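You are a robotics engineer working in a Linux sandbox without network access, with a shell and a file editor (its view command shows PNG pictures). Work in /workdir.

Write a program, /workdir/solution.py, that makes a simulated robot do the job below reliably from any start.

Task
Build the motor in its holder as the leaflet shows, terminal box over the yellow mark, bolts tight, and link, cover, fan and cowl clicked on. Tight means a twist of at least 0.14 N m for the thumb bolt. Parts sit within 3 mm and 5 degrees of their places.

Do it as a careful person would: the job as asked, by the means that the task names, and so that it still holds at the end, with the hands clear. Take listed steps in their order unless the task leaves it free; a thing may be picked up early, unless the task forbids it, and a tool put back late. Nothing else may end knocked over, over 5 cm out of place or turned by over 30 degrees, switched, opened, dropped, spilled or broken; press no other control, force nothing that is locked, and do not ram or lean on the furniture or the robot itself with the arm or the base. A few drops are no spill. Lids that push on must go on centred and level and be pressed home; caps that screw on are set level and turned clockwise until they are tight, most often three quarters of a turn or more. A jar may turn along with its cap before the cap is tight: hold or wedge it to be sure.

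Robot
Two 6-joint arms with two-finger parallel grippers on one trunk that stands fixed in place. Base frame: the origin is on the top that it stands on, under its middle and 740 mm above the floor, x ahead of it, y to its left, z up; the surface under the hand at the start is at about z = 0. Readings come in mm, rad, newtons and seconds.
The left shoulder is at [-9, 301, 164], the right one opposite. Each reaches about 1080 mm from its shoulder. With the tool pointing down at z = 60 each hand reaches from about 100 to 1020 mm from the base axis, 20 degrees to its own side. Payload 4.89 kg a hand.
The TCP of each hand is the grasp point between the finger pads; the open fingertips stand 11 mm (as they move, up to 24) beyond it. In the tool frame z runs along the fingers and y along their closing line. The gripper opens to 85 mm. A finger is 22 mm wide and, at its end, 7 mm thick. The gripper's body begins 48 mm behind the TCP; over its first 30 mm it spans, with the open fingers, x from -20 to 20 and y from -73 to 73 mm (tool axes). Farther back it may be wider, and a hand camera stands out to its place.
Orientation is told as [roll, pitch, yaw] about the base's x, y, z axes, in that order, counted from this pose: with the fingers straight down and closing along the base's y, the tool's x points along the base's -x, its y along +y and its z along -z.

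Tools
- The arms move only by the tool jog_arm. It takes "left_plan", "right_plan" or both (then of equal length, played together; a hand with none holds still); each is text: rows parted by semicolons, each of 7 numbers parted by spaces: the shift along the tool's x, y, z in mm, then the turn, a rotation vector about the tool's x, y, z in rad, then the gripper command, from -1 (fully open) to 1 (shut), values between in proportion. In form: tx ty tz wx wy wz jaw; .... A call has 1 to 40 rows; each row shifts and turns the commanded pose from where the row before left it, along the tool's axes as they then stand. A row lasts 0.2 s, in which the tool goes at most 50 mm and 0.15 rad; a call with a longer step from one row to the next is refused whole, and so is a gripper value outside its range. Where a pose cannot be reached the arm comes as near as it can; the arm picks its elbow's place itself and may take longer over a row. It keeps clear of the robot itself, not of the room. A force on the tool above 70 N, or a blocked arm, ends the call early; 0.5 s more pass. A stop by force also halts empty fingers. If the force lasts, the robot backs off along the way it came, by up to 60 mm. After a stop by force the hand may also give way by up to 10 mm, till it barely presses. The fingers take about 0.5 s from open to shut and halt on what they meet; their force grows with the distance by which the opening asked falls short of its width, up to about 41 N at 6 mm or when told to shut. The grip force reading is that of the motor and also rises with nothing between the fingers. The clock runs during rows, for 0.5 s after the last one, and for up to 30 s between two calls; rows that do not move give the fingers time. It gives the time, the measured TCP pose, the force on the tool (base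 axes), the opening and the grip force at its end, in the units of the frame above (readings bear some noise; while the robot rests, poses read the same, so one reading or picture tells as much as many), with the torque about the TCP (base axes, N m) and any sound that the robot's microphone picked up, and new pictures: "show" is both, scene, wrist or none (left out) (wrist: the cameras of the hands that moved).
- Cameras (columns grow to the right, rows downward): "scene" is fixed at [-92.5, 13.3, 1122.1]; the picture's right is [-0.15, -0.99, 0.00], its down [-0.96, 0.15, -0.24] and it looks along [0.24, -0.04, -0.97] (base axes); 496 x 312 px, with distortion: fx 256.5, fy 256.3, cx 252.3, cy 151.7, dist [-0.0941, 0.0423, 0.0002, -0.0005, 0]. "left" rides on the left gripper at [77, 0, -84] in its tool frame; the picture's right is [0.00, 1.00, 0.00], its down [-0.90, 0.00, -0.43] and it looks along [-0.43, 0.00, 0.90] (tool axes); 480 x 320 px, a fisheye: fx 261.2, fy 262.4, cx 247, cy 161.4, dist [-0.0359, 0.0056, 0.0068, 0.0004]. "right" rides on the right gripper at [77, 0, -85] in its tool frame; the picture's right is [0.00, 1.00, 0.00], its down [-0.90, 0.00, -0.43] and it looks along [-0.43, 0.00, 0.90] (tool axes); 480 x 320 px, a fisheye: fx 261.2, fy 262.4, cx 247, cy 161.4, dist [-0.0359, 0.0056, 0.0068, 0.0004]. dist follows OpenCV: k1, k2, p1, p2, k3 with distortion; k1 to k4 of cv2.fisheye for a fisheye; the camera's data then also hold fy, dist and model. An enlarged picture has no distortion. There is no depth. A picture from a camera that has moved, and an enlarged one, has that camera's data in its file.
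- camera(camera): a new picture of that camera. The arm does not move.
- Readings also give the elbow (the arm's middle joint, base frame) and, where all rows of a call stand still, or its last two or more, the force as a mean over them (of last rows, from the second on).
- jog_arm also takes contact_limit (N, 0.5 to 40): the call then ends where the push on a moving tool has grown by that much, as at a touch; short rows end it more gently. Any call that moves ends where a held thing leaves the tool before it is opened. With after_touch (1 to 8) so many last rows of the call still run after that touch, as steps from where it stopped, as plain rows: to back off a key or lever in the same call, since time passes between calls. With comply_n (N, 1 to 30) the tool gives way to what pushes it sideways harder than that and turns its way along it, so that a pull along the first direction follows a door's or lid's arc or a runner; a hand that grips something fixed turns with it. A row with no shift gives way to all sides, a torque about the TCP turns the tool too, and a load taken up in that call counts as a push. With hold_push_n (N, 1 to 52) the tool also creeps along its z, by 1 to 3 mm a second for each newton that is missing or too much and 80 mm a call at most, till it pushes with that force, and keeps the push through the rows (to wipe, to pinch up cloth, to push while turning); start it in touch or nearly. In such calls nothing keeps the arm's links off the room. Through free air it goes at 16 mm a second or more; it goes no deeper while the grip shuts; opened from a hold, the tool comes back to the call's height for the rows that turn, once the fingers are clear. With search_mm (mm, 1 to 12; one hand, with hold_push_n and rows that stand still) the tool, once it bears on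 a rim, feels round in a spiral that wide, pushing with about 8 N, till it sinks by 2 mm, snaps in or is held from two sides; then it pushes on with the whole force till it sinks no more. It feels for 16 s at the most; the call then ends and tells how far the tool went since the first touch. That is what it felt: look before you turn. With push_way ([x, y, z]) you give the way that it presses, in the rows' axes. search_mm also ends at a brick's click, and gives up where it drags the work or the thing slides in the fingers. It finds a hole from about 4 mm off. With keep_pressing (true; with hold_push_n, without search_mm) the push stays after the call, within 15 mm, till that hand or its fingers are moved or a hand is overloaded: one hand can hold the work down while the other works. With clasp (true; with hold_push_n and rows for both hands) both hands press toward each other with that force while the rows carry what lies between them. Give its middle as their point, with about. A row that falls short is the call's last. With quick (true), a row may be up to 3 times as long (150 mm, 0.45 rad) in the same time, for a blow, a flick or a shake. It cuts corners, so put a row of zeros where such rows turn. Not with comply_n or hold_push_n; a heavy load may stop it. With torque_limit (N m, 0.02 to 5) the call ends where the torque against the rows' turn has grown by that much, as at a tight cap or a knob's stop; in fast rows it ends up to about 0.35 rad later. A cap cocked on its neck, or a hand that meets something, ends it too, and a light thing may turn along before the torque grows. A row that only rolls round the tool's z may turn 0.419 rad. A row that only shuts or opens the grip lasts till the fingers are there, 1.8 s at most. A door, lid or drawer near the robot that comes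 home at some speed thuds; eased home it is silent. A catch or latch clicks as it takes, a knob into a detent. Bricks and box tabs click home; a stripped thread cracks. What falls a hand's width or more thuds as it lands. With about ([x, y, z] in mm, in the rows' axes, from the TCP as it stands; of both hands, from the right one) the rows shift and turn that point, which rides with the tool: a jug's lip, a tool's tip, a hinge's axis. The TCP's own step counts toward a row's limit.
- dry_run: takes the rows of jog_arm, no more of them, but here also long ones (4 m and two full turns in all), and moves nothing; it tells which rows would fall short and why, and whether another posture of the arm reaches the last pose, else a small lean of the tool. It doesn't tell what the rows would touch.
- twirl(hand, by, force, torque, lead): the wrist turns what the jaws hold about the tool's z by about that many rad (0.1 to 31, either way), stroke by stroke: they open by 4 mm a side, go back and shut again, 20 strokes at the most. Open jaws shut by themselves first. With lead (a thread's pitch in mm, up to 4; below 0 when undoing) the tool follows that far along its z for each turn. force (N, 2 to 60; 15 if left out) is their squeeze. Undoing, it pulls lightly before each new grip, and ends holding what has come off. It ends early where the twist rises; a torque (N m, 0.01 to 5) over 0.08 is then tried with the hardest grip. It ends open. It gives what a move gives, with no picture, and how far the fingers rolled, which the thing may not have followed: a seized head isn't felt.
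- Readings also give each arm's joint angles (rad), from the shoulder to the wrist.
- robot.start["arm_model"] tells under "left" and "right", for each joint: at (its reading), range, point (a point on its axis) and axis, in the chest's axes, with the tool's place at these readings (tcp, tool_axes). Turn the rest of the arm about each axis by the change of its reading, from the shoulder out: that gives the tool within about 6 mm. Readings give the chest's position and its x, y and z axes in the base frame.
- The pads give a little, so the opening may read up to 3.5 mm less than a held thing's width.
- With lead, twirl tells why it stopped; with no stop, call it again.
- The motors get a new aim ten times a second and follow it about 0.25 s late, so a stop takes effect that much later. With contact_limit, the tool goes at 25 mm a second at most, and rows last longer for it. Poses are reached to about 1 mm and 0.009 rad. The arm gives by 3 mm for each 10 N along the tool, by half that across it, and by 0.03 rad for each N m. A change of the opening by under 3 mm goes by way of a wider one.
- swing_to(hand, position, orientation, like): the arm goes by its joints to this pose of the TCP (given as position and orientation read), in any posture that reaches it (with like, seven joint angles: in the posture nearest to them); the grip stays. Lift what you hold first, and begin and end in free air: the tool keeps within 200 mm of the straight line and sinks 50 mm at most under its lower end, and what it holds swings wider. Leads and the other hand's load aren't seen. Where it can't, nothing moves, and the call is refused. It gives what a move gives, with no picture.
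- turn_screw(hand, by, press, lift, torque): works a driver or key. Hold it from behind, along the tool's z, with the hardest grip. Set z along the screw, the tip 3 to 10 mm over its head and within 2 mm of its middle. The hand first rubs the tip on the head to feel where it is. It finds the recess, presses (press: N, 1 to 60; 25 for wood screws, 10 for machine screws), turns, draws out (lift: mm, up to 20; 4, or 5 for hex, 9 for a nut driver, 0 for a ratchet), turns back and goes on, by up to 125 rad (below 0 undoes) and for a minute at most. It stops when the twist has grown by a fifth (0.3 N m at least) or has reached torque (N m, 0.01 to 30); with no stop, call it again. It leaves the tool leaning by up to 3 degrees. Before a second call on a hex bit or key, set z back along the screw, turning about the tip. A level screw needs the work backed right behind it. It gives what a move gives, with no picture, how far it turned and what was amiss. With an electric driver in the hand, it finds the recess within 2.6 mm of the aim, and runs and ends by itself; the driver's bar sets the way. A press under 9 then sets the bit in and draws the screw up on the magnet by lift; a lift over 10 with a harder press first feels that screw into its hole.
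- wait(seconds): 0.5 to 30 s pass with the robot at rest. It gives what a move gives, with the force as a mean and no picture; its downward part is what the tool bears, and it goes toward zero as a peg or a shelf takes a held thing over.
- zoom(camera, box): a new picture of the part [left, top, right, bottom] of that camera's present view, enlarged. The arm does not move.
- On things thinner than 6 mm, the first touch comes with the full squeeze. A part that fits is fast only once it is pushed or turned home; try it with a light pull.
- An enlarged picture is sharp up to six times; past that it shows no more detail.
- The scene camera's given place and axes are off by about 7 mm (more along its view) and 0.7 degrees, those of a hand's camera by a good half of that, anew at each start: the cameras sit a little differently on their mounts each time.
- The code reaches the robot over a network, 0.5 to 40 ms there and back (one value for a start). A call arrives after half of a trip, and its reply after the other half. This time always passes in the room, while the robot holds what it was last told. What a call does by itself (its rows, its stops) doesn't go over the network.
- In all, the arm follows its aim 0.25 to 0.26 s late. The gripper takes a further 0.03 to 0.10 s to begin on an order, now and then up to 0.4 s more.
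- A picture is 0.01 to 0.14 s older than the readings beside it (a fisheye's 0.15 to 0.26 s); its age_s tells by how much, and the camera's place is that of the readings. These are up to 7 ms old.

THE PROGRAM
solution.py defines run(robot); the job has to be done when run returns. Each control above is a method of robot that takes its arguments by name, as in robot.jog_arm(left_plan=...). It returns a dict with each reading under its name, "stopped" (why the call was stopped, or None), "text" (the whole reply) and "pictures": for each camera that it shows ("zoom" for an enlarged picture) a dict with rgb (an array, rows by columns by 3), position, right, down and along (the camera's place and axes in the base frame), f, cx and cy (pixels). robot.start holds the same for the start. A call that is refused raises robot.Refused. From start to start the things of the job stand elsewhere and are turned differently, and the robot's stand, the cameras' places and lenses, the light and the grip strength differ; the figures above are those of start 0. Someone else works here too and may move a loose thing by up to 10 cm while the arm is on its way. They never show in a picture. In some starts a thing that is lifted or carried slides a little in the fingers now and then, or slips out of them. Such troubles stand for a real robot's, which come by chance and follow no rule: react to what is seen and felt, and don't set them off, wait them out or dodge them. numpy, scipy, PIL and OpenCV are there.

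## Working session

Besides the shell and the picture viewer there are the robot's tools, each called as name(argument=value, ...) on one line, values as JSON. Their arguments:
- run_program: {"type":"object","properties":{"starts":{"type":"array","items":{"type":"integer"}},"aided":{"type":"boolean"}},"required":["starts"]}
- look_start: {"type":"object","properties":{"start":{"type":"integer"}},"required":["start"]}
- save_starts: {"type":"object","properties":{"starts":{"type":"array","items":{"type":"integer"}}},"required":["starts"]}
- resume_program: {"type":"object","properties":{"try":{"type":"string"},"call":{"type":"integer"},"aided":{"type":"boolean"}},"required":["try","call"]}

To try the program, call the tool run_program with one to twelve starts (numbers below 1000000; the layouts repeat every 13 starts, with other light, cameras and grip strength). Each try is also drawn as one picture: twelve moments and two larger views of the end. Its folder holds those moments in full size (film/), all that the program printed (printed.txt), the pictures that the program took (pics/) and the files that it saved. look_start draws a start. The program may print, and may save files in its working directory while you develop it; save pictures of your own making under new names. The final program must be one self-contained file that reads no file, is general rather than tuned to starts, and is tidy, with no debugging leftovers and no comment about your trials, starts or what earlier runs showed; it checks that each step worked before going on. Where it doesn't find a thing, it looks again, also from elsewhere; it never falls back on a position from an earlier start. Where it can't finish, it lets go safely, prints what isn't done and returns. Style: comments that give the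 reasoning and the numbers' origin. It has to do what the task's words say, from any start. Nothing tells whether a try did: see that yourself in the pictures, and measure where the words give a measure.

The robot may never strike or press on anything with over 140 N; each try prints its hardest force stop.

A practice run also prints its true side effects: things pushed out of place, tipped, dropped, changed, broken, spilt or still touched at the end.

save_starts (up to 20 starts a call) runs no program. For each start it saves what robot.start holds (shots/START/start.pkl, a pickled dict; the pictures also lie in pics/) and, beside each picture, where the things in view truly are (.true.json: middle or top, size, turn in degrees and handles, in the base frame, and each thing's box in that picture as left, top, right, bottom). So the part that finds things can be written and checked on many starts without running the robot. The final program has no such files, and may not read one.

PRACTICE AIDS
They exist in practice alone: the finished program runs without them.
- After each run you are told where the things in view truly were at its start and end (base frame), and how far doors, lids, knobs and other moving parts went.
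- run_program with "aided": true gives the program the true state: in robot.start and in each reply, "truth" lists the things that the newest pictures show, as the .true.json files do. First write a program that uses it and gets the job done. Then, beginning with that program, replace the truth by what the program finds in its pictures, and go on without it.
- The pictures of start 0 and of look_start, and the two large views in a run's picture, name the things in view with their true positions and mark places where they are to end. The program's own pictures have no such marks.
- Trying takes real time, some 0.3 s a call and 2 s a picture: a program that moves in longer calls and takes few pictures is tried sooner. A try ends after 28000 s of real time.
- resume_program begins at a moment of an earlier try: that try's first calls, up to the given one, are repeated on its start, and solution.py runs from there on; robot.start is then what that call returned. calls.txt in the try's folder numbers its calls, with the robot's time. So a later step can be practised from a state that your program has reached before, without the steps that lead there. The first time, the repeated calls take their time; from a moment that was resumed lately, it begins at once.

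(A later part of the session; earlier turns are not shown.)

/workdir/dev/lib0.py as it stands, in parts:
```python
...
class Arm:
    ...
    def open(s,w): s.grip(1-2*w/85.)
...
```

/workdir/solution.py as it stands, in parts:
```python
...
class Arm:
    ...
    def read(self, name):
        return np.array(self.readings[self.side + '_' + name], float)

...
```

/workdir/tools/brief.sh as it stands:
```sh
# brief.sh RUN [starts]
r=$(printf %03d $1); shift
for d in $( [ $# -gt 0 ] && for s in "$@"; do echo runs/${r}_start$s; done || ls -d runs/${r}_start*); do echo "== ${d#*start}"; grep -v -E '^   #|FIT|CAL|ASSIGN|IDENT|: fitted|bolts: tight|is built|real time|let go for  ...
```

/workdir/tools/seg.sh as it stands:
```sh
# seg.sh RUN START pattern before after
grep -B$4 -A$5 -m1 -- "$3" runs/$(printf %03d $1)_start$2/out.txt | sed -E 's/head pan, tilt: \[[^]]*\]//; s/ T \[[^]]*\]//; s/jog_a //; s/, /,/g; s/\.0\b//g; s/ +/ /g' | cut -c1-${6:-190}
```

```bash
cd /workdir; export OMP_NUM_THREADS=1 OPENBLAS_NUM_THREADS=1; python tools/mkdrop.py 42:4,6,10,11 43:5,8,9 44:7,8,11,12 26:0,3,6,9 29:1,4,7,10 30:2,5,11,12 35:3,6,8,10 38:1,3,7,11 39:0,5,6,12 40:3,4,9,10 41:1,6,7,11 45:5,8,9,12 >/dev/null; grep -n "co_name" dev/drop.py; cp -r src old/src_v7; cat src/*.py dev/hooks.py dev/drop.py dev/dbg.py > solution.py; python -c "import ast;ast.parse(open('solution.py').read())"; python -m pyflakes solution.py 2>/dev/null | head; (REST=-1 timeout 500 python tools/mock.py 1 4 > tmp/m2.txt 2>&1 &); REST=-1 timeout 500 python tools/mock.py 7 10 | cut -c1-500; sleep 15; cut -c1-500 tmp/m2.txt
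```

```text
8:    if load and _sys._getframe(1).f_code.co_name=='hover' and s.parts.index(load[0]) in s._drops:
7 rows 3688 leaf 89@359 cpu 28 4/10 4/10 shiL@^168:1/0 shiR:0/14 beaR:0/15 staR@^180:0/0 staL:0/0 linR@^180:1/0 linL:0/29 covR@^168:40/40 covL:0/21 rotL~^90:42/0 rotL^45:0/30 sleL^45:98/49 beaR:0/31 shiR@^180:0/0 shiL:0/24 bolL~^84:37/0 bolL^45:0/0 bolL~^84:32/0 bolL^45:0/0 fanR@^180:0/0 fanL:0/21 cowL@^180:0/0 cowR:0/7 []
10 rows 3434 leaf 17@33 cpu 27 4/10 4/10 shiL@^180:0/0 shiR:0/14 beaR:0/15 staR@^180:0/0 staL:0/0 linL@^168:0/0 linR:0/29 covR@^180:0/0 covL:0/21 rotL~^90:0/0 rotL^45:0/30 sleL^45:0/49 beaL:0/31 shiR@^180:5/1 shiL:0/24 bolR^45:0/0 bolR^45:0/0 fanR@^180:0/0 fanL:0/21 cowL@^180:65/65 cowR:0/7 []
1 rows 3493 leaf 87@51 cpu 23 4/10 4/10 shiL@^180:0/0 shiR:0/14 beaR:0/15 staR@^180:0/0 staL:0/0 linR@^180:0/0 linL:0/29 covR@^180:0/0 covL:0/21 rotL^45:2/30 sleL^45:0/49 beaR:0/31 shiR@^180:3/0 shiL:0/24 bolL^45:100/0 bolR^45:11/0 fanR@^180:15/5 fanL:0/21 cowL@^180:2/2 cowR:0/7 []
4 rows 3387 leaf 32@28 cpu 27 4/10 4/10 shiL@^180:11/5 shiR:0/14 beaR:0/15 staR@^180:0/0 staL:0/0 linL@^168:0/0 linR:0/29 covR@^180:0/0 covL:0/21 rotL^45:0/30 sleL^45:0/49 beaL:0/31 shiL@^168:0/0 shiR:0/24 bolR~^84:17/0 bolR^45:0/0 bolR~^84:29/0 bolR^45:0/0 fanR@^180:0/0 fanL:0/21 cowL@^180:18/18 cowR:0/7 []
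```

run_program(starts=[26,29,30,35,38,39,40,41,42,43,44,45], aided=true)

```text
start 26: the program ran to its end; ended at 1722 s after 890 calls; force stops 0; side effects: none; picture: runs/034_start26/film.png
truly, at the start (base frame, mm): drive shield middle [79.0, 100.0, 9.0], turned -81.0 degrees; ball bearing middle [273.0, 279.0, 17.0], turned -101.0 degrees; small stator middle [214.0, 134.0, 20.0], turned -71.0 degrees; rotor middle [343.0, -231.0, 58.0], turned -91.0 degrees; spacer sleeve middle [376.0, 260.0, 18.0], turned -101.0 degrees; ball bearing middle [324.0, 270.0, 17.0], turned -101.0 degrees; rear shield middle [74.0, -129.0, 13.0], turned -110.0 degrees; thumb bolt middle [344.0, -175.0, 42.0], turned -91.0 degrees; thumb bolt middle [342.0, -287.0, 42.0], turned -91.0 degrees; terminal cover middle [123.0, 265.0, 13.0], turned -126.0 degrees; fan middle [186.0, -231.0, 9.0], turned -96.0 degrees; fan cowl middle [232.0, -339.0, 13.0], turned -60.0 degrees; leaflet middle [515.0, -84.0, 133.0], turned -87.0 degrees; safety goggles middle [528.0, -490.0, 37.0], turned -105.0 degrees; drilled block middle [343.0, -231.0, 17.0], turned -91.0 degrees
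truly, at the end (base frame, mm): drive shield middle [198.0, -30.0, 43.0], turned 90.0 degrees; ball bearing middle [198.0, -31.0, 92.0], turned -101.0 degrees; small stator middle [185.0, -31.0, 68.0], turned -90.0 degrees; rotor middle [198.0, -31.0, 68.0], turned -93.0 degrees; spacer sleeve middle [198.0, -30.0, 83.0], turned -109.0 degrees; ball bearing middle [198.0, -30.0, 52.0], turned -100.0 degrees; rear shield middle [198.0, -31.0, 97.0], turned -90.0 degrees; thumb bolt middle [198.0, -70.0, 82.0], turned -112.0 degrees; thumb bolt middle [198.0, 10.0, 82.0], turned 14.0 degrees; terminal cover middle [157.0, -31.0, 79.0], turned 90.0 degrees; fan middle [198.0, -31.0, 115.0], turned -98.0 degrees; fan cowl middle [198.0, -31.0, 117.0], turned -62.0 degrees; drilled block middle [343.0, -231.0, 17.0], turned -91.0 degrees; leaflet middle [515.0, -84.0, 133.0], turned -87.0 degrees; bearing plate middle [324.0, 270.0, 9.0], turned -101.0 degrees
second bolt: fitted
bolts: tight
fan: fitted
cowl: fitted
The motor is built.
real time 3570 cpu 418

start 29: the program ran to its end; ended at 1204 s after 671 calls; force stops 0; side effects: none; picture: runs/034_start29/film.png
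truly, at the start (base frame, mm): drive shield middle [33.0, 140.0, 9.0], turned -96.0 degrees; ball bearing middle [228.0, 260.0, 17.0], turned -95.0 degrees; small stator middle [214.0, 134.0, 20.0], turned -64.0 degrees; rotor middle [323.0, -218.0, 58.0], turned -99.0 degrees; spacer sleeve middle [331.0, 251.0, 18.0], turned -95.0 degrees; ball bearing middle [279.0, 255.0, 17.0], turned -95.0 degrees; rear shield middle [43.0, -215.0, 13.0], turned -70.0 degrees; thumb bolt middle [332.0, -163.0, 42.0], turned -99.0 degrees; thumb bolt middle [314.0, -274.0, 42.0], turned -99.0 degrees; delta link middle [63.0, 248.0, 10.0], turned -93.0 degrees; terminal cover middle [124.0, 221.0, 13.0], turned -78.0 degrees; fan middle [168.0, -205.0, 9.0], turned -108.0 degrees; fan cowl middle [214.0, -317.0, 13.0], turned -56.0 degrees; safety goggles middle [528.0, -490.0, 37.0], turned -105.0 degrees; leaflet middle [512.0, 2.0, 133.0], turned -96.0 degrees; drilled block middle [323.0, -218.0, 17.0], turned -99.0 degrees
truly, at the end (base frame, mm): drive shield middle [198.0, -30.0, 43.0], turned -90.0 degrees; ball bearing middle [198.0, -30.0, 52.0], turned -89.0 degrees; small stator middle [186.0, -29.0, 68.0], turned -90.0 degrees; rotor middle [199.0, -30.0, 68.0], turned -100.0 degrees; spacer sleeve middle [199.0, -30.0, 83.0], turned -94.0 degrees; ball bearing middle [198.0, -30.0, 92.0], turned -99.0 degrees; rear shield middle [198.0, -30.0, 97.0], turned -90.0 degrees; thumb bolt middle [199.0, 10.0, 82.0], turned -161.0 degrees; thumb bolt middle [198.0, -70.0, 82.0], turned 49.0 degrees; delta link middle [157.0, -29.0, 77.0], turned -90.0 degrees; terminal cover middle [157.0, -29.0, 79.0], turned -90.0 degrees; fan middle [199.0, -30.0, 115.0],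 turned -146.0 degrees; fan cowl middle [198.0, -30.0, 117.0], turned -56.0 degrees; drilled block middle [324.0, -218.0, 17.0], turned -99.0 degrees; leaflet middle [512.0, 2.0, 133.0], turned -96.0 degrees; bearing plate middle [279.0, 255.0, 9.0], turned -95.0 degrees
bolts: tight
fan: it is not where it was seen
fan: fitted
cowl: fitted
The motor is built.
real time 2558 cpu 298

start 30: the program ran to its end; ended at 1242 s after 671 calls; force stops 0; side effects: none; picture: runs/034_start30/film.png
truly, at the start (base frame, mm): drive shield middle [99.0, 143.0, 9.0], turned -77.0 degrees; ball bearing middle [223.0, 240.0, 17.0], turned -85.0 degrees; small stator middle [280.0, 119.0, 20.0], turned -76.0 degrees; rotor middle [351.0, -135.0, 58.0], turned -64.0 degrees; spacer sleeve middle [326.0, 249.0, 18.0], turned -85.0 degrees; ball bearing middle [274.0, 244.0, 17.0], turned -85.0 degrees; rear shield middle [20.0, -174.0, 13.0], turned -86.0 degrees; thumb bolt middle [327.0, -85.0, 42.0], turned -64.0 degrees; thumb bolt middle [376.0, -186.0, 42.0], turned -64.0 degrees; delta link middle [11.0, 184.0, 10.0], turned -48.0 degrees; terminal cover middle [39.0, 249.0, 13.0], turned -82.0 degrees; fan middle [205.0, -178.0, 9.0], turned -74.0 degrees; fan cowl middle [133.0, -292.0, 13.0], turned -92.0 degrees; safety goggles middle [528.0, -490.0, 37.0], turned -105.0 degrees; leaflet middle [531.0, -22.0, 133.0], turned -89.0 degrees; drilled block middle [351.0, -135.0, 17.0], turned -64.0 degrees
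truly, at the end (base frame, mm): drive shield middle [198.0, -30.0, 43.0], turned -90.0 degrees; ball bearing middle [197.0, -30.0, 52.0], turned -86.0 degrees; small stator middle [185.0, -30.0, 68.0], turned -90.0 degrees; rotor middle [197.0, -30.0, 68.0], turned 161.0 degrees; spacer sleeve middle [197.0, -30.0, 83.0], turned -84.0 degrees; ball bearing middle [197.0, -30.0, 92.0], turned -86.0 degrees; rear shield middle [197.0, -30.0, 97.0], turned -90.0 degrees; thumb bolt middle [198.0, -70.0, 82.0], turned -93.0 degrees; thumb bolt middle [197.0, 10.0, 82.0], turned -95.0 degrees; delta link middle [157.0, -31.0, 77.0], turned -90.0 degrees; terminal cover middle [157.0, -31.0, 79.0], turned -90.0 degrees; fan middle [197.0, -30.0, 115.0], turned -58.0 degrees; fan cowl middle [197.0, -30.0, 117.0], turned -48.0 degrees; drilled block middle [351.0, -135.0, 17.0], turned -64.0 degrees; leaflet middle [533.0, -21.0, 133.0], turned -89.0 degrees; bearing plate middle [274.0, 244.0, 9.0], turned -85.0 degrees
fan: let go for practice
fan: fitted
cowl: let go for practice
cowl: fitted
The motor is built.
real time 2704 cpu 322

start 35: the program ran to its end; ended at 1933 s after 842 calls; force stops 0; side effects: none; picture: runs/034_start35/film.png
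truly, at the start (base frame, mm): drive shield middle [7.0, 135.0, 9.0], turned -43.0 degrees; ball bearing middle [139.0, 275.0, 17.0], turned -77.0 degrees; small stator middle [231.0, 137.0, 20.0], turned -104.0 degrees; rotor middle [332.0, -167.0, 58.0], turned -83.0 degrees; spacer sleeve middle [240.0, 298.0, 18.0], turned -77.0 degrees; ball bearing middle [189.0, 287.0, 17.0], turned -77.0 degrees; rear shield middle [2.0, -144.0, 13.0], turned -119.0 degrees; thumb bolt middle [325.0, -112.0, 42.0], turned -83.0 degrees; thumb bolt middle [338.0, -223.0, 42.0], turned -83.0 degrees; delta link middle [9.0, 221.0, 10.0], turned -59.0 degrees; terminal cover middle [148.0, 124.0, 13.0], turned -66.0 degrees; fan middle [230.0, -125.0, 9.0], turned -121.0 degrees; fan cowl middle [185.0, -346.0, 13.0], turned -84.0 degrees; leaflet middle [481.0, -10.0, 133.0], turned -91.0 degrees; safety goggles middle [478.0, -490.0, 37.0], turned -105.0 degrees; drilled block middle [332.0, -167.0, 17.0], turned -83.0 degrees
truly, at the end (base frame, mm): drive shield middle [148.0, -30.0, 43.0], turned -90.0 degrees; ball bearing middle [147.0, -30.0, 92.0], turned -60.0 degrees; small stator middle [135.0, -30.0, 68.0], turned -90.0 degrees; rotor middle [148.0, -30.0, 68.0], turned -74.0 degrees; spacer sleeve middle [148.0, -30.0, 83.0], turned -66.0 degrees; ball bearing middle [148.0, -30.0, 52.0], turned -74.0 degrees; rear shield middle [154.0, -41.0, 113.0], turned -149.0 degrees; thumb bolt middle [325.0, -112.0, 42.0], turned -83.0 degrees; thumb bolt middle [338.0, -223.0, 42.0], turned -83.0 degrees; terminal cover middle [106.0, -31.0, 79.0], turned 90.0 degrees; fan middle [230.0, -125.0, 9.0], turned -121.0 degrees; fan cowl middle [185.0, -346.0, 13.0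], turned -84.0 degrees; drilled block middle [332.0, -168.0, 17.0], turned -83.0 degrees; leaflet middle [481.0, -10.0, 133.0], turned -91.0 degrees; bearing plate middle [190.0, 286.0, 9.0], turned -77.0 degrees
rear shield: it was not found
rear shield: it was not found
rear shield: it was not found
rear shield: it was not found
Stopped: the rear shield could not be fitted. Not done: rear shield, first bolt, second bolt, fan, cowl, tightening the bolts.
real time 3814 cpu 843

start 38: the program ran to its end; ended at 1048 s after 613 calls; force stops 0; side effects: none; picture: runs/034_start38/film.png
truly, at the start (base frame, mm): drive shield middle [35.0, 127.0, 9.0], turned -66.0 degrees; ball bearing middle [270.0, 216.0, 17.0], turned -72.0 degrees; small stator middle [172.0, 156.0, 20.0], turned -95.0 degrees; rotor middle [268.0, -234.0, 58.0], turned -83.0 degrees; spacer sleeve middle [369.0, 248.0, 18.0], turned -72.0 degrees; ball bearing middle [319.0, 232.0, 17.0], turned -72.0 degrees; rear shield middle [14.0, -116.0, 13.0], turned -106.0 degrees; thumb bolt middle [261.0, -179.0, 42.0], turned -83.0 degrees; thumb bolt middle [275.0, -290.0, 42.0], turned -83.0 degrees; delta link middle [64.0, 267.0, 10.0], turned -50.0 degrees; terminal cover middle [162.0, 267.0, 13.0], turned -123.0 degrees; fan middle [165.0, -213.0, 9.0], turned -103.0 degrees; fan cowl middle [66.0, -247.0, 13.0], turned -66.0 degrees; safety goggles middle [528.0, -490.0, 37.0], turned -105.0 degrees; leaflet middle [459.0, -98.0, 133.0], turned -96.0 degrees
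truly, at the end (base frame, mm): drive shield middle [198.0, -30.0, 43.0], turned -89.0 degrees; ball bearing middle [198.0, -30.0, 52.0], turned -75.0 degrees; small stator middle [186.0, -30.0, 68.0], turned -89.0 degrees; rotor middle [198.0, -30.0, 68.0], turned -82.0 degrees; spacer sleeve middle [198.0, -30.0, 83.0], turned -70.0 degrees; ball bearing middle [198.0, -30.0, 92.0], turned -112.0 degrees; rear shield middle [198.0, -30.0, 97.0], turned -90.0 degrees; thumb bolt middle [198.0, 10.0, 82.0], turned -140.0 degrees; thumb bolt middle [199.0, -70.0, 82.0], turned -109.0 degrees; terminal cover middle [157.0, -30.0, 79.0], turned -90.0 degrees; fan middle [198.0, -30.0, 115.0], turned -132.0 degrees; fan cowl middle [198.0, -30.0, 117.0], turned -67.0 degrees; leaflet middle [459.0, -98.0, 133.0], turned -96.0 degrees; drilled block middle [268.0, -234.0, 17.0], turned -83.0 degrees; bearing plate middle [319.0, 232.0, 9.0], turned -72.0 degrees
bolts: tight
fan: let go for practice
fan: fitted
cowl: fitted
The motor is built.
real time 2371 cpu 260

start 39: the program ran to its end; ended at 1493 s after 758 calls; force stops 0; side effects: none; picture: runs/034_start39/film.png
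truly, at the start (base frame, mm): drive shield middle [79.0, 100.0, 9.0], turned -81.0 degrees; ball bearing middle [273.0, 279.0, 17.0], turned -101.0 degrees; small stator middle [214.0, 134.0, 20.0], turned -71.0 degrees; rotor middle [343.0, -231.0, 58.0], turned -91.0 degrees; spacer sleeve middle [376.0, 260.0, 18.0], turned -101.0 degrees; ball bearing middle [324.0, 270.0, 17.0], turned -101.0 degrees; rear shield middle [74.0, -129.0, 13.0], turned -110.0 degrees; thumb bolt middle [344.0, -175.0, 42.0], turned -91.0 degrees; thumb bolt middle [342.0, -287.0, 42.0], turned -91.0 degrees; terminal cover middle [123.0, 265.0, 13.0], turned -126.0 degrees; fan middle [186.0, -231.0, 9.0], turned -96.0 degrees; fan cowl middle [232.0, -339.0, 13.0], turned -60.0 degrees; leaflet middle [515.0, -84.0, 133.0], turned -87.0 degrees; safety goggles middle [528.0, -490.0, 37.0], turned -105.0 degrees
truly, at the end (base frame, mm): drive shield middle [198.0, -30.0, 43.0], turned 90.0 degrees; ball bearing middle [198.0, -31.0, 52.0], turned -101.0 degrees; small stator middle [186.0, -31.0, 68.0], turned -90.0 degrees; rotor middle [198.0, -30.0, 68.0], turned -69.0 degrees; spacer sleeve middle [198.0, -30.0, 83.0], turned -108.0 degrees; ball bearing middle [198.0, -30.0, 92.0], turned -96.0 degrees; rear shield middle [198.0, -31.0, 97.0], turned -90.0 degrees; thumb bolt middle [198.0, -70.0, 82.0], turned -112.0 degrees; thumb bolt middle [198.0, 10.0, 82.0], turned 179.0 degrees; terminal cover middle [157.0, -31.0, 79.0], turned -90.0 degrees; fan middle [198.0, -30.0, 115.0], turned -110.0 degrees; fan cowl middle [198.0, -31.0, 117.0], turned -55.0 degrees; drilled block middle [343.0, -231.0, 17.0], turned -91.0 degrees; leaflet middle [515.0, -84.0, 133.0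], turned -87.0 degrees; bearing plate middle [324.0, 270.0, 9.0], turned -101.0 degrees
bolts: tight
fan: fitted
cowl: let go for practice
cowl: fitted
The motor is built.
real time 3086 cpu 358

start 40: the program ran to its end; ended at 2307 s after 1036 calls; force stops 0; side effects: none; picture: runs/034_start40/film.png
truly, at the start (base frame, mm): drive shield middle [9.0, 135.0, 9.0], turned -91.0 degrees; ball bearing middle [221.0, 331.0, 17.0], turned -79.0 degrees; small stator middle [291.0, 198.0, 20.0], turned -80.0 degrees; rotor middle [288.0, -152.0, 58.0], turned -108.0 degrees; spacer sleeve middle [323.0, 350.0, 18.0], turned -79.0 degrees; ball bearing middle [272.0, 340.0, 17.0], turned -79.0 degrees; rear shield middle [29.0, -140.0, 13.0], turned -86.0 degrees; thumb bolt middle [305.0, -99.0, 42.0], turned -108.0 degrees; thumb bolt middle [271.0, -206.0, 42.0], turned -108.0 degrees; delta link middle [159.0, 206.0, 10.0], turned -79.0 degrees; terminal cover middle [74.0, 211.0, 13.0], turned -99.0 degrees; fan middle [99.0, -171.0, 9.0], turned -93.0 degrees; fan cowl middle [183.0, -325.0, 13.0], turned -63.0 degrees; safety goggles middle [528.0, -440.0, 37.0], turned -105.0 degrees; leaflet middle [508.0, 61.0, 133.0], turned -96.0 degrees; drilled block middle [288.0, -152.0, 17.0], turned -108.0 degrees
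truly, at the end (base frame, mm): drive shield middle [198.0, 21.0, 43.0], turned -90.0 degrees; ball bearing middle [198.0, 21.0, 52.0], turned -78.0 degrees; small stator middle [185.0, 21.0, 68.0], turned -89.0 degrees; rotor middle [197.0, 21.0, 68.0], turned -105.0 degrees; spacer sleeve middle [197.0, 21.0, 83.0], turned -71.0 degrees; ball bearing middle [198.0, 21.0, 92.0], turned -72.0 degrees; rear shield middle [198.0, 21.0, 98.0], turned -89.0 degrees; thumb bolt middle [167.0, -95.0, 38.0], turned -170.0 degrees; thumb bolt middle [198.0, 61.0, 86.0], turned 106.0 degrees; delta link middle [157.0, 20.0, 77.0], turned -91.0 degrees; terminal cover middle [157.0, 20.0, 79.0], turned -89.0 degrees; fan middle [99.0, -171.0, 9.0], turned -93.0 degrees; fan cowl middle [183.0, -325.0, 13.0], turned -63.0 degrees; drilled block middle [288.0, -152.0, 17.0], turned -108.0 degrees; leaflet middle [508.0, 61.0, 133.0], turned -96.0 degrees; bearing plate middle [272.0, 341.0, 9.0], turned -79.0 degrees
second bolt: it was not found
second bolt: the right arm has no room to look
second bolt: it was not found
second bolt: it is not where it was seen
Stopped: the second bolt could not be fitted. Not done: second bolt, fan, cowl, tightening the bolts.
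real time 4292 cpu 1015

start 41: the program ran to its end; ended at 1810 s after 933 calls; force stops 0; side effects: none; picture: runs/034_start41/film.png
truly, at the start (base frame, mm): drive shield middle [5.0, 111.0, 9.0], turned -87.0 degrees; ball bearing middle [280.0, 269.0, 17.0], turned -75.0 degrees; small stator middle [187.0, 140.0, 20.0], turned -55.0 degrees; rotor middle [306.0, -216.0, 58.0], turned -106.0 degrees; spacer sleeve middle [381.0, 295.0, 18.0], turned -75.0 degrees; ball bearing middle [330.0, 282.0, 17.0], turned -75.0 degrees; rear shield middle [28.0, -182.0, 13.0], turned -113.0 degrees; thumb bolt middle [322.0, -162.0, 42.0], turned -106.0 degrees; thumb bolt middle [290.0, -270.0, 42.0], turned -106.0 degrees; delta link middle [123.0, 303.0, 10.0], turned -51.0 degrees; terminal cover middle [144.0, 248.0, 13.0], turned -73.0 degrees; fan middle [131.0, -174.0, 9.0], turned -76.0 degrees; fan cowl middle [239.0, -375.0, 13.0], turned -94.0 degrees; leaflet middle [514.0, -26.0, 133.0], turned -92.0 degrees; safety goggles middle [528.0, -490.0, 37.0], turned -105.0 degrees; drilled block middle [306.0, -216.0, 17.0], turned -106.0 degrees
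truly, at the end (base frame, mm): drive shield middle [198.0, -30.0, 43.0], turned -90.0 degrees; ball bearing middle [198.0, -30.0, 52.0], turned -61.0 degrees; small stator middle [186.0, -29.0, 68.0], turned -90.0 degrees; rotor middle [198.0, -29.0, 68.0], turned -107.0 degrees; spacer sleeve middle [198.0, -30.0, 83.0], turned -143.0 degrees; ball bearing middle [198.0, -29.0, 92.0], turned -131.0 degrees; rear shield middle [198.0, -29.0, 97.0], turned -89.0 degrees; thumb bolt middle [198.0, -70.0, 82.0], turned -134.0 degrees; thumb bolt middle [198.0, 10.0, 82.0], turned -165.0 degrees; terminal cover middle [157.0, -29.0, 79.0], turned -90.0 degrees; fan middle [198.0, -29.0, 115.0], turned -58.0 degrees; fan cowl middle [198.0, -29.0, 117.0], turned -94.0 degrees; drilled block middle [306.0, -216.0, 17.0], turned -106.0 degrees; leaflet middle [514.0, -26.0, 133.0], turned -92.0 degrees; bearing plate middle [330.0, 282.0, 9.0], turned -75.0 degrees
bolts: tight
fan: let go for practice
fan: fitted
cowl: fitted
The motor is built.
real time 3475 cpu 507

start 42: the program ran to its end; ended at 1010 s after 559 calls; force stops 0; side effects: none; picture: runs/034_start42/film.png
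truly, at the start (base frame, mm): drive shield middle [33.0, 140.0, 9.0], turned -96.0 degrees; ball bearing middle [228.0, 260.0, 17.0], turned -95.0 degrees; small stator middle [214.0, 134.0, 20.0], turned -64.0 degrees; rotor middle [324.0, -218.0, 58.0], turned -99.0 degrees; spacer sleeve middle [331.0, 251.0, 18.0], turned -95.0 degrees; ball bearing middle [279.0, 255.0, 17.0], turned -95.0 degrees; rear shield middle [43.0, -215.0, 13.0], turned -70.0 degrees; thumb bolt middle [333.0, -163.0, 42.0], turned -99.0 degrees; thumb bolt middle [315.0, -273.0, 42.0], turned -99.0 degrees; delta link middle [63.0, 248.0, 10.0], turned -93.0 degrees; terminal cover middle [124.0, 221.0, 13.0], turned -78.0 degrees; fan middle [168.0, -205.0, 9.0], turned -108.0 degrees; fan cowl middle [214.0, -317.0, 13.0], turned -56.0 degrees; leaflet middle [512.0, 2.0, 133.0], turned -96.0 degrees; safety goggles middle [528.0, -490.0, 37.0], turned -105.0 degrees; drilled block middle [324.0, -218.0, 17.0], turned -99.0 degrees
truly, at the end (base frame, mm): drive shield middle [198.0, -30.0, 43.0], turned -90.0 degrees; ball bearing middle [199.0, -30.0, 52.0], turned -93.0 degrees; small stator middle [186.0, -30.0, 68.0], turned -90.0 degrees; rotor middle [198.0, -29.0, 68.0], turned -97.0 degrees; spacer sleeve middle [199.0, -29.0, 83.0], turned -115.0 degrees; ball bearing middle [199.0, -29.0, 92.0], turned -92.0 degrees; rear shield middle [199.0, -30.0, 97.0], turned -89.0 degrees; thumb bolt middle [199.0, -70.0, 82.0], turned 94.0 degrees; thumb bolt middle [198.0, 10.0, 82.0], turned -161.0 degrees; terminal cover middle [157.0, -30.0, 79.0], turned -90.0 degrees; fan middle [198.0, -29.0, 115.0], turned -93.0 degrees; fan cowl middle [199.0, -30.0, 117.0],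 turned -56.0 degrees; drilled block middle [324.0, -218.0, 17.0], turned -99.0 degrees; leaflet middle [512.0, 2.0, 133.0], turned -96.0 degrees; bearing plate middle [279.0, 255.0, 9.0], turned -95.0 degrees
bolts: tight
fan: let go for practice
fan: fitted
cowl: fitted
The motor is built.
real time 2190 cpu 238

start 43: the program ran to its end; ended at 1667 s after 707 calls; force stops 0; side effects: none; picture: runs/034_start43/film.png
truly, at the start (base frame, mm): drive shield middle [99.0, 143.0, 9.0], turned -77.0 degrees; ball bearing middle [223.0, 240.0, 17.0], turned -85.0 degrees; small stator middle [280.0, 119.0, 20.0], turned -76.0 degrees; rotor middle [351.0, -135.0, 58.0], turned -64.0 degrees; spacer sleeve middle [326.0, 249.0, 18.0], turned -85.0 degrees; ball bearing middle [274.0, 244.0, 17.0], turned -85.0 degrees; rear shield middle [20.0, -174.0, 13.0], turned -86.0 degrees; thumb bolt middle [327.0, -85.0, 42.0], turned -64.0 degrees; thumb bolt middle [376.0, -186.0, 42.0], turned -64.0 degrees; delta link middle [11.0, 184.0, 10.0], turned -48.0 degrees; terminal cover middle [39.0, 249.0, 13.0], turned -82.0 degrees; fan middle [205.0, -178.0, 9.0], turned -74.0 degrees; fan cowl middle [133.0, -292.0, 13.0], turned -92.0 degrees; leaflet middle [531.0, -22.0, 133.0], turned -89.0 degrees; safety goggles middle [528.0, -490.0, 37.0], turned -105.0 degrees; drilled block middle [351.0, -135.0, 17.0], turned -64.0 degrees
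truly, at the end (base frame, mm): drive shield middle [198.0, -30.0, 43.0], turned -90.0 degrees; ball bearing middle [222.0, 240.0, 17.0], turned -85.0 degrees; small stator middle [185.0, -30.0, 68.0], turned -90.0 degrees; rotor middle [246.0, -61.0, 47.0], turned -80.0 degrees; spacer sleeve middle [326.0, 249.0, 18.0], turned -85.0 degrees; ball bearing middle [198.0, -30.0, 52.0], turned -85.0 degrees; rear shield middle [20.0, -174.0, 13.0], turned -86.0 degrees; thumb bolt middle [327.0, -85.0, 42.0], turned -64.0 degrees; thumb bolt middle [375.0, -186.0, 42.0], turned -64.0 degrees; terminal cover middle [156.0, -30.0, 79.0], turned -90.0 degrees; fan middle [205.0, -178.0, 9.0], turned -74.0 degrees; fan cowl middle [133.0, -292.0, 13.0], turned -92.0 degrees; leaflet middle [533.0, -1.0, 133.0], turned -96.0 degrees; drilled block middle [351.0, -135.0, 17.0], turned -64.0 degrees
rotor: it is not where it was seen
rotor: it is not where it was seen
rotor: the right arm has no room to look
rotor: neither hand can get at it
Stopped: the rotor could not be fitted. Not done: rotor, sleeve, second bearing, rear shield, first bolt, second bolt, fan, cowl, tightening the bolts.
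real time 3203 cpu 744

start 44: the program ran to its end; ended at 1155 s after 635 calls; force stops 0; side effects: none; picture: runs/034_start44/film.png
truly, at the start (base frame, mm): drive shield middle [115.0, 101.0, 9.0], turned -64.0 degrees; ball bearing middle [249.0, 248.0, 17.0], turned -66.0 degrees; small stator middle [247.0, 118.0, 20.0], turned -85.0 degrees; rotor middle [253.0, -204.0, 58.0], turned -76.0 degrees; spacer sleeve middle [344.0, 290.0, 18.0], turned -66.0 degrees; ball bearing middle [297.0, 269.0, 17.0], turned -66.0 degrees; rear shield middle [36.0, -200.0, 13.0], turned -78.0 degrees; thumb bolt middle [239.0, -150.0, 42.0], turned -76.0 degrees; thumb bolt middle [266.0, -258.0, 42.0], turned -76.0 degrees; delta link middle [18.0, 145.0, 10.0], turned -103.0 degrees; terminal cover middle [115.0, 259.0, 13.0], turned -86.0 degrees; fan middle [156.0, -214.0, 9.0], turned -54.0 degrees; fan cowl middle [175.0, -349.0, 13.0], turned -61.0 degrees; leaflet middle [478.0, -57.0, 133.0], turned -77.0 degrees; safety goggles middle [528.0, -490.0, 37.0], turned -105.0 degrees; drilled block middle [253.0, -204.0, 17.0], turned -76.0 degrees
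truly, at the end (base frame, mm): drive shield middle [198.0, -30.0, 43.0], turned -90.0 degrees; ball bearing middle [199.0, -30.0, 92.0], turned -73.0 degrees; small stator middle [186.0, -30.0, 68.0], turned -90.0 degrees; rotor middle [199.0, -30.0, 68.0], turned -74.0 degrees; spacer sleeve middle [199.0, -30.0, 83.0], turned -60.0 degrees; ball bearing middle [199.0, -30.0, 52.0], turned -64.0 degrees; rear shield middle [199.0, -30.0, 97.0], turned -90.0 degrees; thumb bolt middle [198.0, 10.0, 82.0], turned -134.0 degrees; thumb bolt middle [198.0, -70.0, 82.0], turned -93.0 degrees; terminal cover middle [157.0, -30.0, 79.0], turned 90.0 degrees; fan middle [199.0, -30.0, 115.0], turned -37.0 degrees; fan cowl middle [199.0, -30.0, 117.0], turned -57.0 degrees; drilled block middle [252.0, -204.0, 17.0], turned -75.0 degrees; leaflet middle [478.0, -57.0, 133.0], turned -77.0 degrees; bearing plate middle [296.0, 268.0, 9.0], turned -66.0 degrees
fan: let go for practice
fan: fitted
cowl: let go for practice
cowl: fitted
The motor is built.
real time 2501 cpu 254

start 45: the program ran to its end; ended at 1364 s after 721 calls; force stops 0; side effects: none; picture: runs/034_start45/film.png
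truly, at the start (base frame, mm): drive shield middle [25.0, 166.0, 9.0], turned -109.0 degrees; ball bearing middle [191.0, 340.0, 17.0], turned -87.0 degrees; small stator middle [207.0, 181.0, 20.0], turned -73.0 degrees; rotor middle [348.0, -92.0, 58.0], turned -82.0 degrees; spacer sleeve middle [295.0, 345.0, 18.0], turned -87.0 degrees; ball bearing middle [243.0, 342.0, 17.0], turned -87.0 degrees; rear shield middle [13.0, -171.0, 13.0], turned -104.0 degrees; thumb bolt middle [340.0, -36.0, 42.0], turned -82.0 degrees; thumb bolt middle [355.0, -147.0, 42.0], turned -82.0 degrees; terminal cover middle [86.0, 292.0, 13.0], turned -81.0 degrees; fan middle [120.0, -172.0, 9.0], turned -127.0 degrees; fan cowl middle [234.0, -317.0, 13.0], turned -89.0 degrees; leaflet middle [504.0, -1.0, 133.0], turned -88.0 degrees; safety goggles middle [528.0, -440.0, 37.0], turned -105.0 degrees; drilled block middle [347.0, -92.0, 17.0], turned -82.0 degrees
truly, at the end (base frame, mm): ball bearing middle [199.0, 20.0, 92.0], turned -89.0 degrees; small stator middle [186.0, 20.0, 68.0], turned -89.0 degrees; rotor middle [199.0, 20.0, 68.0], turned -68.0 degrees; spacer sleeve middle [199.0, 20.0, 83.0], turned -86.0 degrees; ball bearing middle [198.0, 20.0, 52.0], turned -92.0 degrees; rear shield middle [198.0, 20.0, 97.0], turned -90.0 degrees; thumb bolt middle [198.0, 60.0, 82.0], turned -106.0 degrees; thumb bolt middle [199.0, -20.0, 82.0], turned -110.0 degrees; terminal cover middle [157.0, 20.0, 79.0], turned -89.0 degrees; fan middle [199.0, 20.0, 115.0], turned -120.0 degrees; fan cowl middle [198.0, 20.0, 117.0], turned -87.0 degrees; drilled block middle [353.0, -93.0, 17.0], turned -87.0 degrees; leaflet middle [504.0, -1.0, 133.0], turned -88.0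 degrees; bearing plate middle [243.0, 342.0, 9.0], turned -87.0 degrees
fan: it is not where it was seen
fan: fitted
cowl: let go for practice
cowl: fitted
The motor is built.
real time 2920 cpu 380
```

```bash
cd /workdir; bash tools/brief.sh 34 35 40 43
```

```text
== 35
 TESTDROP link row 2 of 21 [ 9.36 220.37 140. ]
 INSPECT link lead [ 9. 220. 10.] -> ([22.9,189.2,11.3],92) true [([23,189,11],90)]
 CHOOSE link right 180 STAND lean 47 drop 0 cost 0 0
 TESTDROP sleeve row 4 of 13 [209.12 188.2 122.6 ]
 INSPECT sleeve lead [201. 162. 5.] -> ([217.2,212.5,5.1],1) true [([217,213,5],0)]
 CHOOSE sleeve right 180 lean 1 drop 4 cost 0 56
 TESTDROP rear shield row 6 of 9 [106.17 -62.87 153.64]
 INSPECT rear shield lead [127. -47. 13.] -> ([80.4,-107.9,19.6],12) true [([80,-108,17],11)]
 CHOOSE rear shield right 330 lean 4 drop 0 cost 1 13
rear shield: it is not where it was seen
 INSPECT rear shield lead [ 79. -108. 13.] -> ([80.6,-107.7,19.3],13) true [([80,-108,17],11)]
 CHOOSE rear shield left 30 lean 18 drop 0 cost 0 12
rear shield: it does not sit right
 INSPECT cover lead [106. -30. 78.] -> ([107.1,-28.7,78.1],1) true [([107,-29,79],0)]
 CHOOSE cover left 90 lean 1 drop 0 cost 34 23
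 INSPECT rear shield lead [148. -31. 98.] -> False true [([138,-30,114],53)]
rear shield: it was not found
 INSPECT rear shield lead [ 335. -166. 13.] -> False true [([138,-30,114],53)]
 INSPECT rear shield lead [141. 0. 13.] -> False true [([141,-23,115],52)]
 INSPECT rear shield lead [141. -65. 13.] -> False true [([136,-23,113],62)]
 INSPECT rear shield lead [148. -31. 98.] -> False true [([136,-23,113],62)]
rear shield: it was not found
 INSPECT rear shield lead [ 230. -104. 13.] -> False true [([136,-23,113],62)]
 INSPECT rear shield lead [106. -94. 13.] -> False true [([143,-18,113],63)]
 INSPECT rear shield lead [142. 261. 13.] -> False true [([143,-18,113],63)]
 INSPECT rear shield lead [148. -31. 98.] -> False true [([143,-18,113],63)]
rear shield: it was not found
 INSPECT rear shield lead [102. 34. 13.] -> False true [([143,-18,113],63)]
 INSPECT rear shield lead [188. 34. 13.] -> False true [([142,-20,112],64)]
 INSPECT rear shield lead [181. -65. 13.] -> False true [([143,-18,113],61)]
 INSPECT rear shield lead [148. -31. 98.] -> False true [([143,-18,113],61)]
rear shield: it was not found
 INSPECT rear shield lead [206. 278. 13.] -> False true [([143,-18,113],61)]
 INSPECT rear shield lead [188. 34. 13.] -> False true [([160,-34,113],65)]
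 INSPECT rear shield lead [101. -5. 13.] -> False true [([154,-41,113],61)]
 INSPECT rear shield lead [148. -31. 98.] -> False true [([154,-41,113],61)]
rear shield: it was not found
 INSPECT rear shield lead [ 135. -105. 13.] -> False true [([154,-41,113],61)]
 INSPECT rear shield lead [ 34. -50. 13.] -> False true [([154,-41,113],61)]
 INSPECT rear shield lead [ 384. -204. 13.] -> False true [([154,-41,113],61)]
 INSPECT rear shield lead [148. -31. 98.] -> False true [([154,-41,113],61)]
rear shield: it was not found
 INSPECT rear shield lead [ 331. -119. 13.] -> False true [([154,-41,113],61)]
 INSPECT rear shield lead [ 474. -454. 13.] -> False true [([154,-41,113],61)]
 INSPECT rear shield lead [-121. -441. 13.] -> False true [([154,-41,113],61)]
 INSPECT rear shield lead [148. -31. 98.] -> False true [([154,-41,113],61)]
rear shield: it was not found
Stopped: the rear shield could not be fitted. Not done: rear shield,first bolt,second bolt,fan,cowl,tightening the bolts.
== 40
 TESTDROP link row 6 of 11 [157.77 99.66 140. ]
 INSPECT link lead [158. 72. 10.] -> ([159,118.6,9.5],1) true [([159,119,10],0)]
 CHOOSE link right 270 lean 1 drop 0 cost 38 29
 TESTDROP cover row 6 of 10 [125.64 91.72 121.88]
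 INSPECT cover lead [137. 68. 12.] -> ([117.2,107.5,12.6],1) true [([117,108,13],0)]
 CHOOSE cover right 270 lean 1 drop 0 cost 8 24
 TESTDROP first bolt row 1 of 15 [ 271.56 -205.87 186.11]
 INSPECT first bolt lead [ 272. -206. 42.] -> ([300.4,-204,36.6],77) true [([305,-99,42],0),([300,-204,36],76)]
 CHOOSE first bolt right 0 LAY w6 lean 0 drop 66 cost 5 0
 INSPECT first bolt lead [ 179. -130. 11.] -> ([180.7,-122.1,6.9],84) true [([305,-99,42],0),([181,-122,7],84)]
 CHOOSE first bolt right 180 lean 39 drop 7.8 cost 0 0
 TESTDROP second bolt row 4 of 7 [233.93 -47.64 188.13]
 INSPECT second bolt lead [215. -34. 38.] -> False true [([167,-95,38],180),([198,61,86],0)]
 INSPECT second bolt lead [305. -99. 42.] -> False true [([167,-95,38],180),([198,61,86],0)]
second bolt: it was not found
 INSPECT second bolt lead [ 170. -102. 42.] -> False true [([167,-95,38],180),([198,61,86],0)]
 INSPECT second bolt lead [259. 311. 42.] -> False true [([167,-95,38],180),([198,61,86],0)]
 INSPECT second bolt lead [175. 90. 7.] -> False true [([167,-95,38],180),([198,61,86],0)]
 INSPECT second bolt lead [198. -20. 86.] -> False true [([167,-95,38],180),([198,61,86],0)]
second bolt: it was not found
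 INSPECT second bolt lead [191. 90. 42.] -> False true [([167,-95,38],180),([198,61,86],0)]
 INSPECT second bolt lead [ 164. -125. 7.] -> False true [([167,-95,38],180),([198,61,86],0)]
 INSPECT second bolt lead [178. -54. 42.] -> False true [([167,-95,38],180),([198,61,86],0)]
 INSPECT second bolt lead [198. -20. 86.] -> False true [([167,-95,38],180),([198,61,86],0)]
second bolt: it was not found
 INSPECT second bolt lead [215. 308. 42.] -> False true [([167,-95,38],180),([198,61,86],0)]
 INSPECT second bolt lead [ 169. -111. 42.] -> False true [([167,-95,38],180),([198,61,86],0)]
 INSPECT second bolt lead [170. -51. 7.] -> False true [([167,-95,38],180),([198,61,86],0)]
 INSPECT second bolt lead [198. -20. 86.] -> False true [([167,-95,38],180),([198,61,86],0)]
second bolt: it was not found
 INSPECT second bolt lead [46. 30. 7.] -> False true [([167,-95,38],180),([198,61,86],0)]
 INSPECT second bolt lead [200. 145. 7.] -> False true [([167,-95,38],180),([198,61,86],0)]
 INSPECT second bolt lead [300. 320. 42.] -> False true [([167,-95,38],180),([198,61,86],0)]
 INSPECT second bolt lead [198. -20. 86.] -> False true [([167,-95,38],180),([198,61,86],0)]
second bolt: it was not found
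 INSPECT second bolt lead [171. -54. 42.] -> False true [([167,-95,38],180),([198,61,86],0)]
 INSPECT second bolt lead [ 168. -124. 7.] -> False true [([167,-95,38],180),([198,61,86],0)]
 INSPECT second bolt lead [208. -51. 7.] -> False true [([167,-95,38],180),([198,61,86],0)]
 INSPECT second bolt lead [198. -20. 86.] -> False true [([167,-95,38],180),([198,61,86],0)]
second bolt: it was not found
 INSPECT second bolt lead [168. -8. 7.] -> False true [([167,-95,38],180),([198,61,86],0)]
second bolt: the right arm has no room to look
 INSPECT second bolt lead [149. -76. 7.] -> False true [([167,-95,38],180),([198,61,86],0)]
 INSPECT second bolt lead [198. -20. 86.] -> False true [([167,-95,38],180),([198,61,86],0)]
second bolt: it was not found
 INSPECT second bolt lead [139. 30. 7.] -> ([140.9,-2.6,7.6],85) true [([167,-95,38],180),([198,61,86],0)]
 CHOOSE second bolt left -60 LAY w22 lean 20 drop 7.2 cost 1061 0
second bolt: it is not where it was seen
Stopped: the second bolt could not be fitted. Not done: second bolt,fan,cowl,tightening the bolts.
== 43
 CHOOSE cover right 270 lean 24 drop 0 cost 0 22
 TESTDROP rotor row 5 of 10 [263.2 -74.84 200. ]
 INSPECT rotor lead [242. -58. 54.] -> False true [([246,-61,47],33)]
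 INSPECT rotor lead [ 351. -136. 58.] -> False true [([246,-61,47],33)]
rotor: it was not found
 INSPECT rotor lead [245. -44. 16.] -> False true [([246,-61,47],33)]
 INSPECT rotor lead [198. 21. 58.] -> False true [([246,-61,47],33)]
 INSPECT rotor lead [214. 234. 58.] -> False true [([246,-61,47],33)]
 INSPECT rotor lead [198. -30. 68.] -> False true [([246,-61,47],33)]
rotor: it was not found
 INSPECT rotor lead [ 209. -171. 58.] -> False true [([246,-61,47],33)]
 INSPECT rotor lead [146. -54. 16.] -> False true [([246,-61,47],33)]
 INSPECT rotor lead [ 162. -100. 58.] -> False true [([246,-61,47],33)]
 INSPECT rotor lead [198. -30. 68.] -> False true [([246,-61,47],33)]
rotor: it was not found
 INSPECT rotor lead [225. -99. 58.] -> False true [([246,-61,47],33)]
 INSPECT rotor lead [ 48. -179. 58.] -> False true [([246,-61,47],33)]
 INSPECT rotor lead [ 200. -171. 58.] -> False true [([246,-61,47],33)]
 INSPECT rotor lead [198. -30. 68.] -> False true [([246,-61,47],33)]
rotor: it was not found
 INSPECT rotor lead [ 444. -158. 16.] -> False true [([246,-61,47],33)]
 INSPECT rotor lead [476. 179. 16.] -> False true [([246,-61,47],33)]
 INSPECT rotor lead [439. 139. 16.] -> False true [([246,-61,47],33)]
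 INSPECT rotor lead [198. -30. 68.] -> False true [([246,-61,47],33)]
rotor: it was not found
 INSPECT rotor lead [469. 212. 16.] -> False true [([246,-61,47],33)]
 INSPECT rotor lead [430. -99. 16.] -> False true [([246,-61,47],33)]
 INSPECT rotor lead [ 431. -192. 16.] -> ([440.4,-125.3,39.3],90) true [([246,-61,47],33)]
 CHOOSE rotor left 90 LAY w10 lean 0 drop 4 cost 56 0
rotor: it is not where it was seen
 INSPECT rotor lead [ 145. -109. 16.] -> False true [([246,-61,47],33)]
 INSPECT rotor lead [ 268. -145. 16.] -> False true [([246,-61,47],33)]
 INSPECT rotor lead [444. 96. 58.] -> False true [([246,-61,47],33)]
 INSPECT rotor lead [198. -30. 68.] -> ([197,-30.3,76.5],107) true [([246,-61,47],33)]
 CHOOSE rotor right 90 LAY w10 lean 0 drop 74 cost 54 0
rotor: it is not where it was seen
rotor: the right arm has no room to look
 INSPECT rotor lead [271. 476. 16.] -> False true [([246,-61,47],33)]
 INSPECT rotor lead [ 414. -134. 58.] -> ([447.9,-128.1,29.9],80) true [([246,-61,47],33)]
rotor: neither hand can get at it
Stopped: the rotor could not be fitted. Not done: rotor,sleeve,second bearing,rear shield,first bolt,second bolt,fan,cowl,tightening the bolts.
```

```bash
cd /workdir; bash tools/seg.sh 34 35 "CHOOSE rear shield left 30" 3 34 230; cat tools/tr.py tools/ids.py tools/idv.py
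```

```text
 INSPECT rear shield lead [ 79. -108. 13.] -> ([80.6,-107.7,19.3],13) true [([80,-108,17],11)]
 #385 dry_run every row is in reach
 #386 dry_run every row is in reach
 CHOOSE rear shield left 30 lean 18 drop 0 cost 0 12 cpu 0.2
 #387 714s l [81.4,-116.6,84.2] [0.232,0.21,-0.888] F [0.8,0.8,-0.4] w 68 0 
 #388 zoom {'camera': 'left','box': [123,81,325,283]}
 FIT #388 sight_loose REAR_SHIELD share 0.44 mid [ 78.9 -107.2 19.3] tilt 13 yaw -83 d [-1.6 0.6 -0. ] cpu 0.1
 #389 dry_run every row is in reach
 #390 715s l [80.1,-116.5,79.4] [0.232,0.21,-0.888] F [0.2,-0.4,0.3] w 68 0.1 
 #391 716s l [78.8,-113.5,77.4] [0.232,0.21,-0.888] F [-0.1,-0.4,-0.1] w 68 0.1 
 #392 720s l [78.9,-113,35.4] [0.232,0.21,-0.888] F [0.2,-0.4,-0.9] w 68 0.2 {'contact_limit': 6} 
 #393 721s l [78.9,-113,35.7] [0.23,0.213,-0.885] F [0.28,-0.02,0.31] w 55 45.3 
 #394 zoom {'camera': 'left','box': [115,75,359,320]}
 #395 723s l [78.8,-112.7,75.3] [0.229,0.213,-0.885] F [-0.2,-0.9,-0.5] w 55 44.3 
 #396 725s l [151.5,-35,171.7] [0.005,0.208,-1.04] F [-0.2,-0.4,-0.7] w 55 45 
 #397 zoom {'camera': 'left','box': [115,75,360,320]}
 FIT #394 sight_slid REAR_SHIELD share 0.35 mid [ 79.1 -107. 18.2] tilt 12.9 yaw -83 d [-0. -0. -1.2] cpu 0.1
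 FIT #397 sight_slid REAR_SHIELD share 0.40 mid [149.5 -31.1 153.5] tilt 0.4 yaw -91 d [0.4 0.1 9.8] cpu 0.6
 FIT #394 sight_slid REAR_SHIELD share 0.59 mid [ 80. -107.4 17.3] tilt 12.9 yaw -83 d [ 0.8 -0.4 -2.1] cpu 0.1
 FIT #397 sight_slid REAR_SHIELD share 0.75 mid [149.9 -32. 152.1] tilt 0.3 yaw -91 d [-0.6 1.1 9.5] cpu 4.2
 #398 731s l [151.6,-34.5,158.8] [-0.003,0.208,-1.037] F [0.1,0.1,-0.9] w 55 44.7 
 #399 732s l [150.3,-34.7,156.7] [-0.003,0.208,-1.037] F [-1,-1,-0.3] w 55 44 
 #400 738s l [149.5,-33.4,118.1] [-0.003,0.208,-1.037] F [0,0.1,0] w 55 44.5 {'contact_limit': 6} stopped in row 25 (left hand): the force on the tool changed by as much as was asked; the commanded pose now lies on the row's line,
 #401 739s l [149.4,-33.6,117.8] [0.005,0.206,-1.033] F [-1.1,2.3,7.6] w 55 44.2 
 #402 740s l [150.1,-33.6,118.1] [0,0.208,-1.035] F [-0.9,0.4,0.4] w 55 44.3 
 #403 756s l [149.1,-29.6,116.7] [-0.002,0.199,-0.991] F [0.85,0.68,7.09] w 55 44.1 {'hold_push_n': 10,'search_mm': 4,'push_way': [-0.2079603541639035,-2.0402394194304896e-05,0.9781372555422714]} the left tool went since the first
 #404 758s l [149.4,-30.1,116.6] [-0.002,0.201,-0.991] F [0.02,-0.22,0.1] w 66.3 0.1 
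 #405 760s l [148.1,-27.8,159.4] [0.005,0.206,-0.99] F [0.1,-0.2,-0.5] w 66.3 0.1 
 #406 760s l [148.2,-27.9,159.3] [0.002,0.21,-0.996] F [0.29,0.27,-0.01] w 85.3 0 
 #407 zoom {'camera': 'left','box': [145,105,330,291]}
 FIT #407 sight_fitted REAR_SHIELD share 0.67 mid [148. -27.7 97.9] tilt 0 yaw -89 d [-0.1 3. -0. ] cpu 0.6
rear shield: it does not sit right
 #408 dry_run every row is in reach
 #409 766s l [105.1,-28.2,181] [-0.004,-0.01,2.611] F [1.1,0,0.4] w 85.3 0.1 
 #410 zoom {'camera': 'left','box': [155,55,332,232]}
 #411 dry_run every row is in reach
 #412 769s l [85.4,-62.8,210.4] [-0.008,0.007,-2.099] F [-1.1,-0.2,-0.2] w 85.3 0 
 #413 zoom {'camera': 'left','box': [164,10,327,172]}
# tr.py RUN START name from to
exec(open('/workdir/tools/common.py').read())
L=load(int(sys.argv[1]),int(sys.argv[2]));last={}
for n,r in L.items():
    for t in r.get('truth',[]):
        if any(k in t['name'] for k in sys.argv[3].split(',')):
            k=([int(c) for c in t['centre']],t.get('tilt'),int(t['yaw']))
            if k not in last.get(t['name'],[])[-2:] and int(sys.argv[4])<=n<=int(sys.argv[5]): print(n,t['name'].split()[-1][:4],str(k).replace(' ',''),end=' | ');last.setdefault(t['name'],[]).append(k)
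print()
# replay recorded identifications: ids.py run[,run] [part-name filter]
exec(open('/workdir/tools/scat.py').read())
from multiprocessing import Pool
def one(a):
    J,d,vs=ident(*a);p=J.parts[d['part']];t=d['truth'];T,sh=J.identify(p,vs,d['lead'])
    far=t and norm((apply(d['lead'],p.shape.middle)-t['centre'])[:2])
    if T is None: return '%d:%d:%d %-14s none, true %s away'%(*a,p.name,t and round(far))
    e=t and norm(apply(T,p.shape.middle+[0,-12.5*(p.name=='stator'),0])-t['centre'])
    vis=[p.shape.drawn(v,T,J.things(p))[2].sum()/p.shape.facing(p.shape.samples(eye),eye).sum() for v in vs for eye in [apply(inv(T),v.camera[:3,3])]]
    ss=[J.match([v],p,[T],1,1,.5,.02,.02)[1] for v in vs]
    return '%d:%d:%d %-14s %s share %.2f paint %.2f tilt %3.0f/%s bottom %.0f err %s, true %s away vis %s sh %s'%(*a,p.name,'TRUE ' if t and e<6 else 'false',sh,p.shape.painted(vs,T),tilt_of(T)/DEG,t and t['tilt'],p.shape.bottom(T),t and round(e,1),t and round(far),np.round(vis,1),np.round(ss,2))
if __name__=='__main__':
    cv2.setNumThreads(1);A=[]
    for w in sys.argv[1].split(','):
        if ':' in w: A.append(tuple(map(int,w.split(':'))));continue
        for s in starts(int(w)):
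            if os.path.exists(rundir(int(w),s)+'/ids.pkl'): A+=[(int(w),s,i) for i,d in enumerate(pickle.load(open(rundir(int(w),s)+'/ids.pkl','rb'))) if len(sys.argv)<3 or d['share']>float(sys.argv[2])]
    with Pool(2) as p:
        for o in p.imap(one,A,2):print(o,flush=True)
# idv.py run:start:index ...  whole views with the true place ringed
exec(open('/workdir/tools/scat.py').read())
ims=[]
for a in sys.argv[1:]:
    J,d,vs=ident(*map(int,a.split(':')));p=J.parts[d['part']]
    for v in (vs+vs)[:4]:
        im=overlay(v,[(p.shape,d['T'])] if d['T'] is not None else [],1,gain=1.3)
        if d['truth']: cv2.circle(im,tuple(int(c) for c in v.project(np.array(d['truth']['centre'],float))),25,(0,255,0),1)
        ims.append(label(cv2.resize(im,(400,400),interpolation=cv2.INTER_AREA),a))
mont(ims,4)
```

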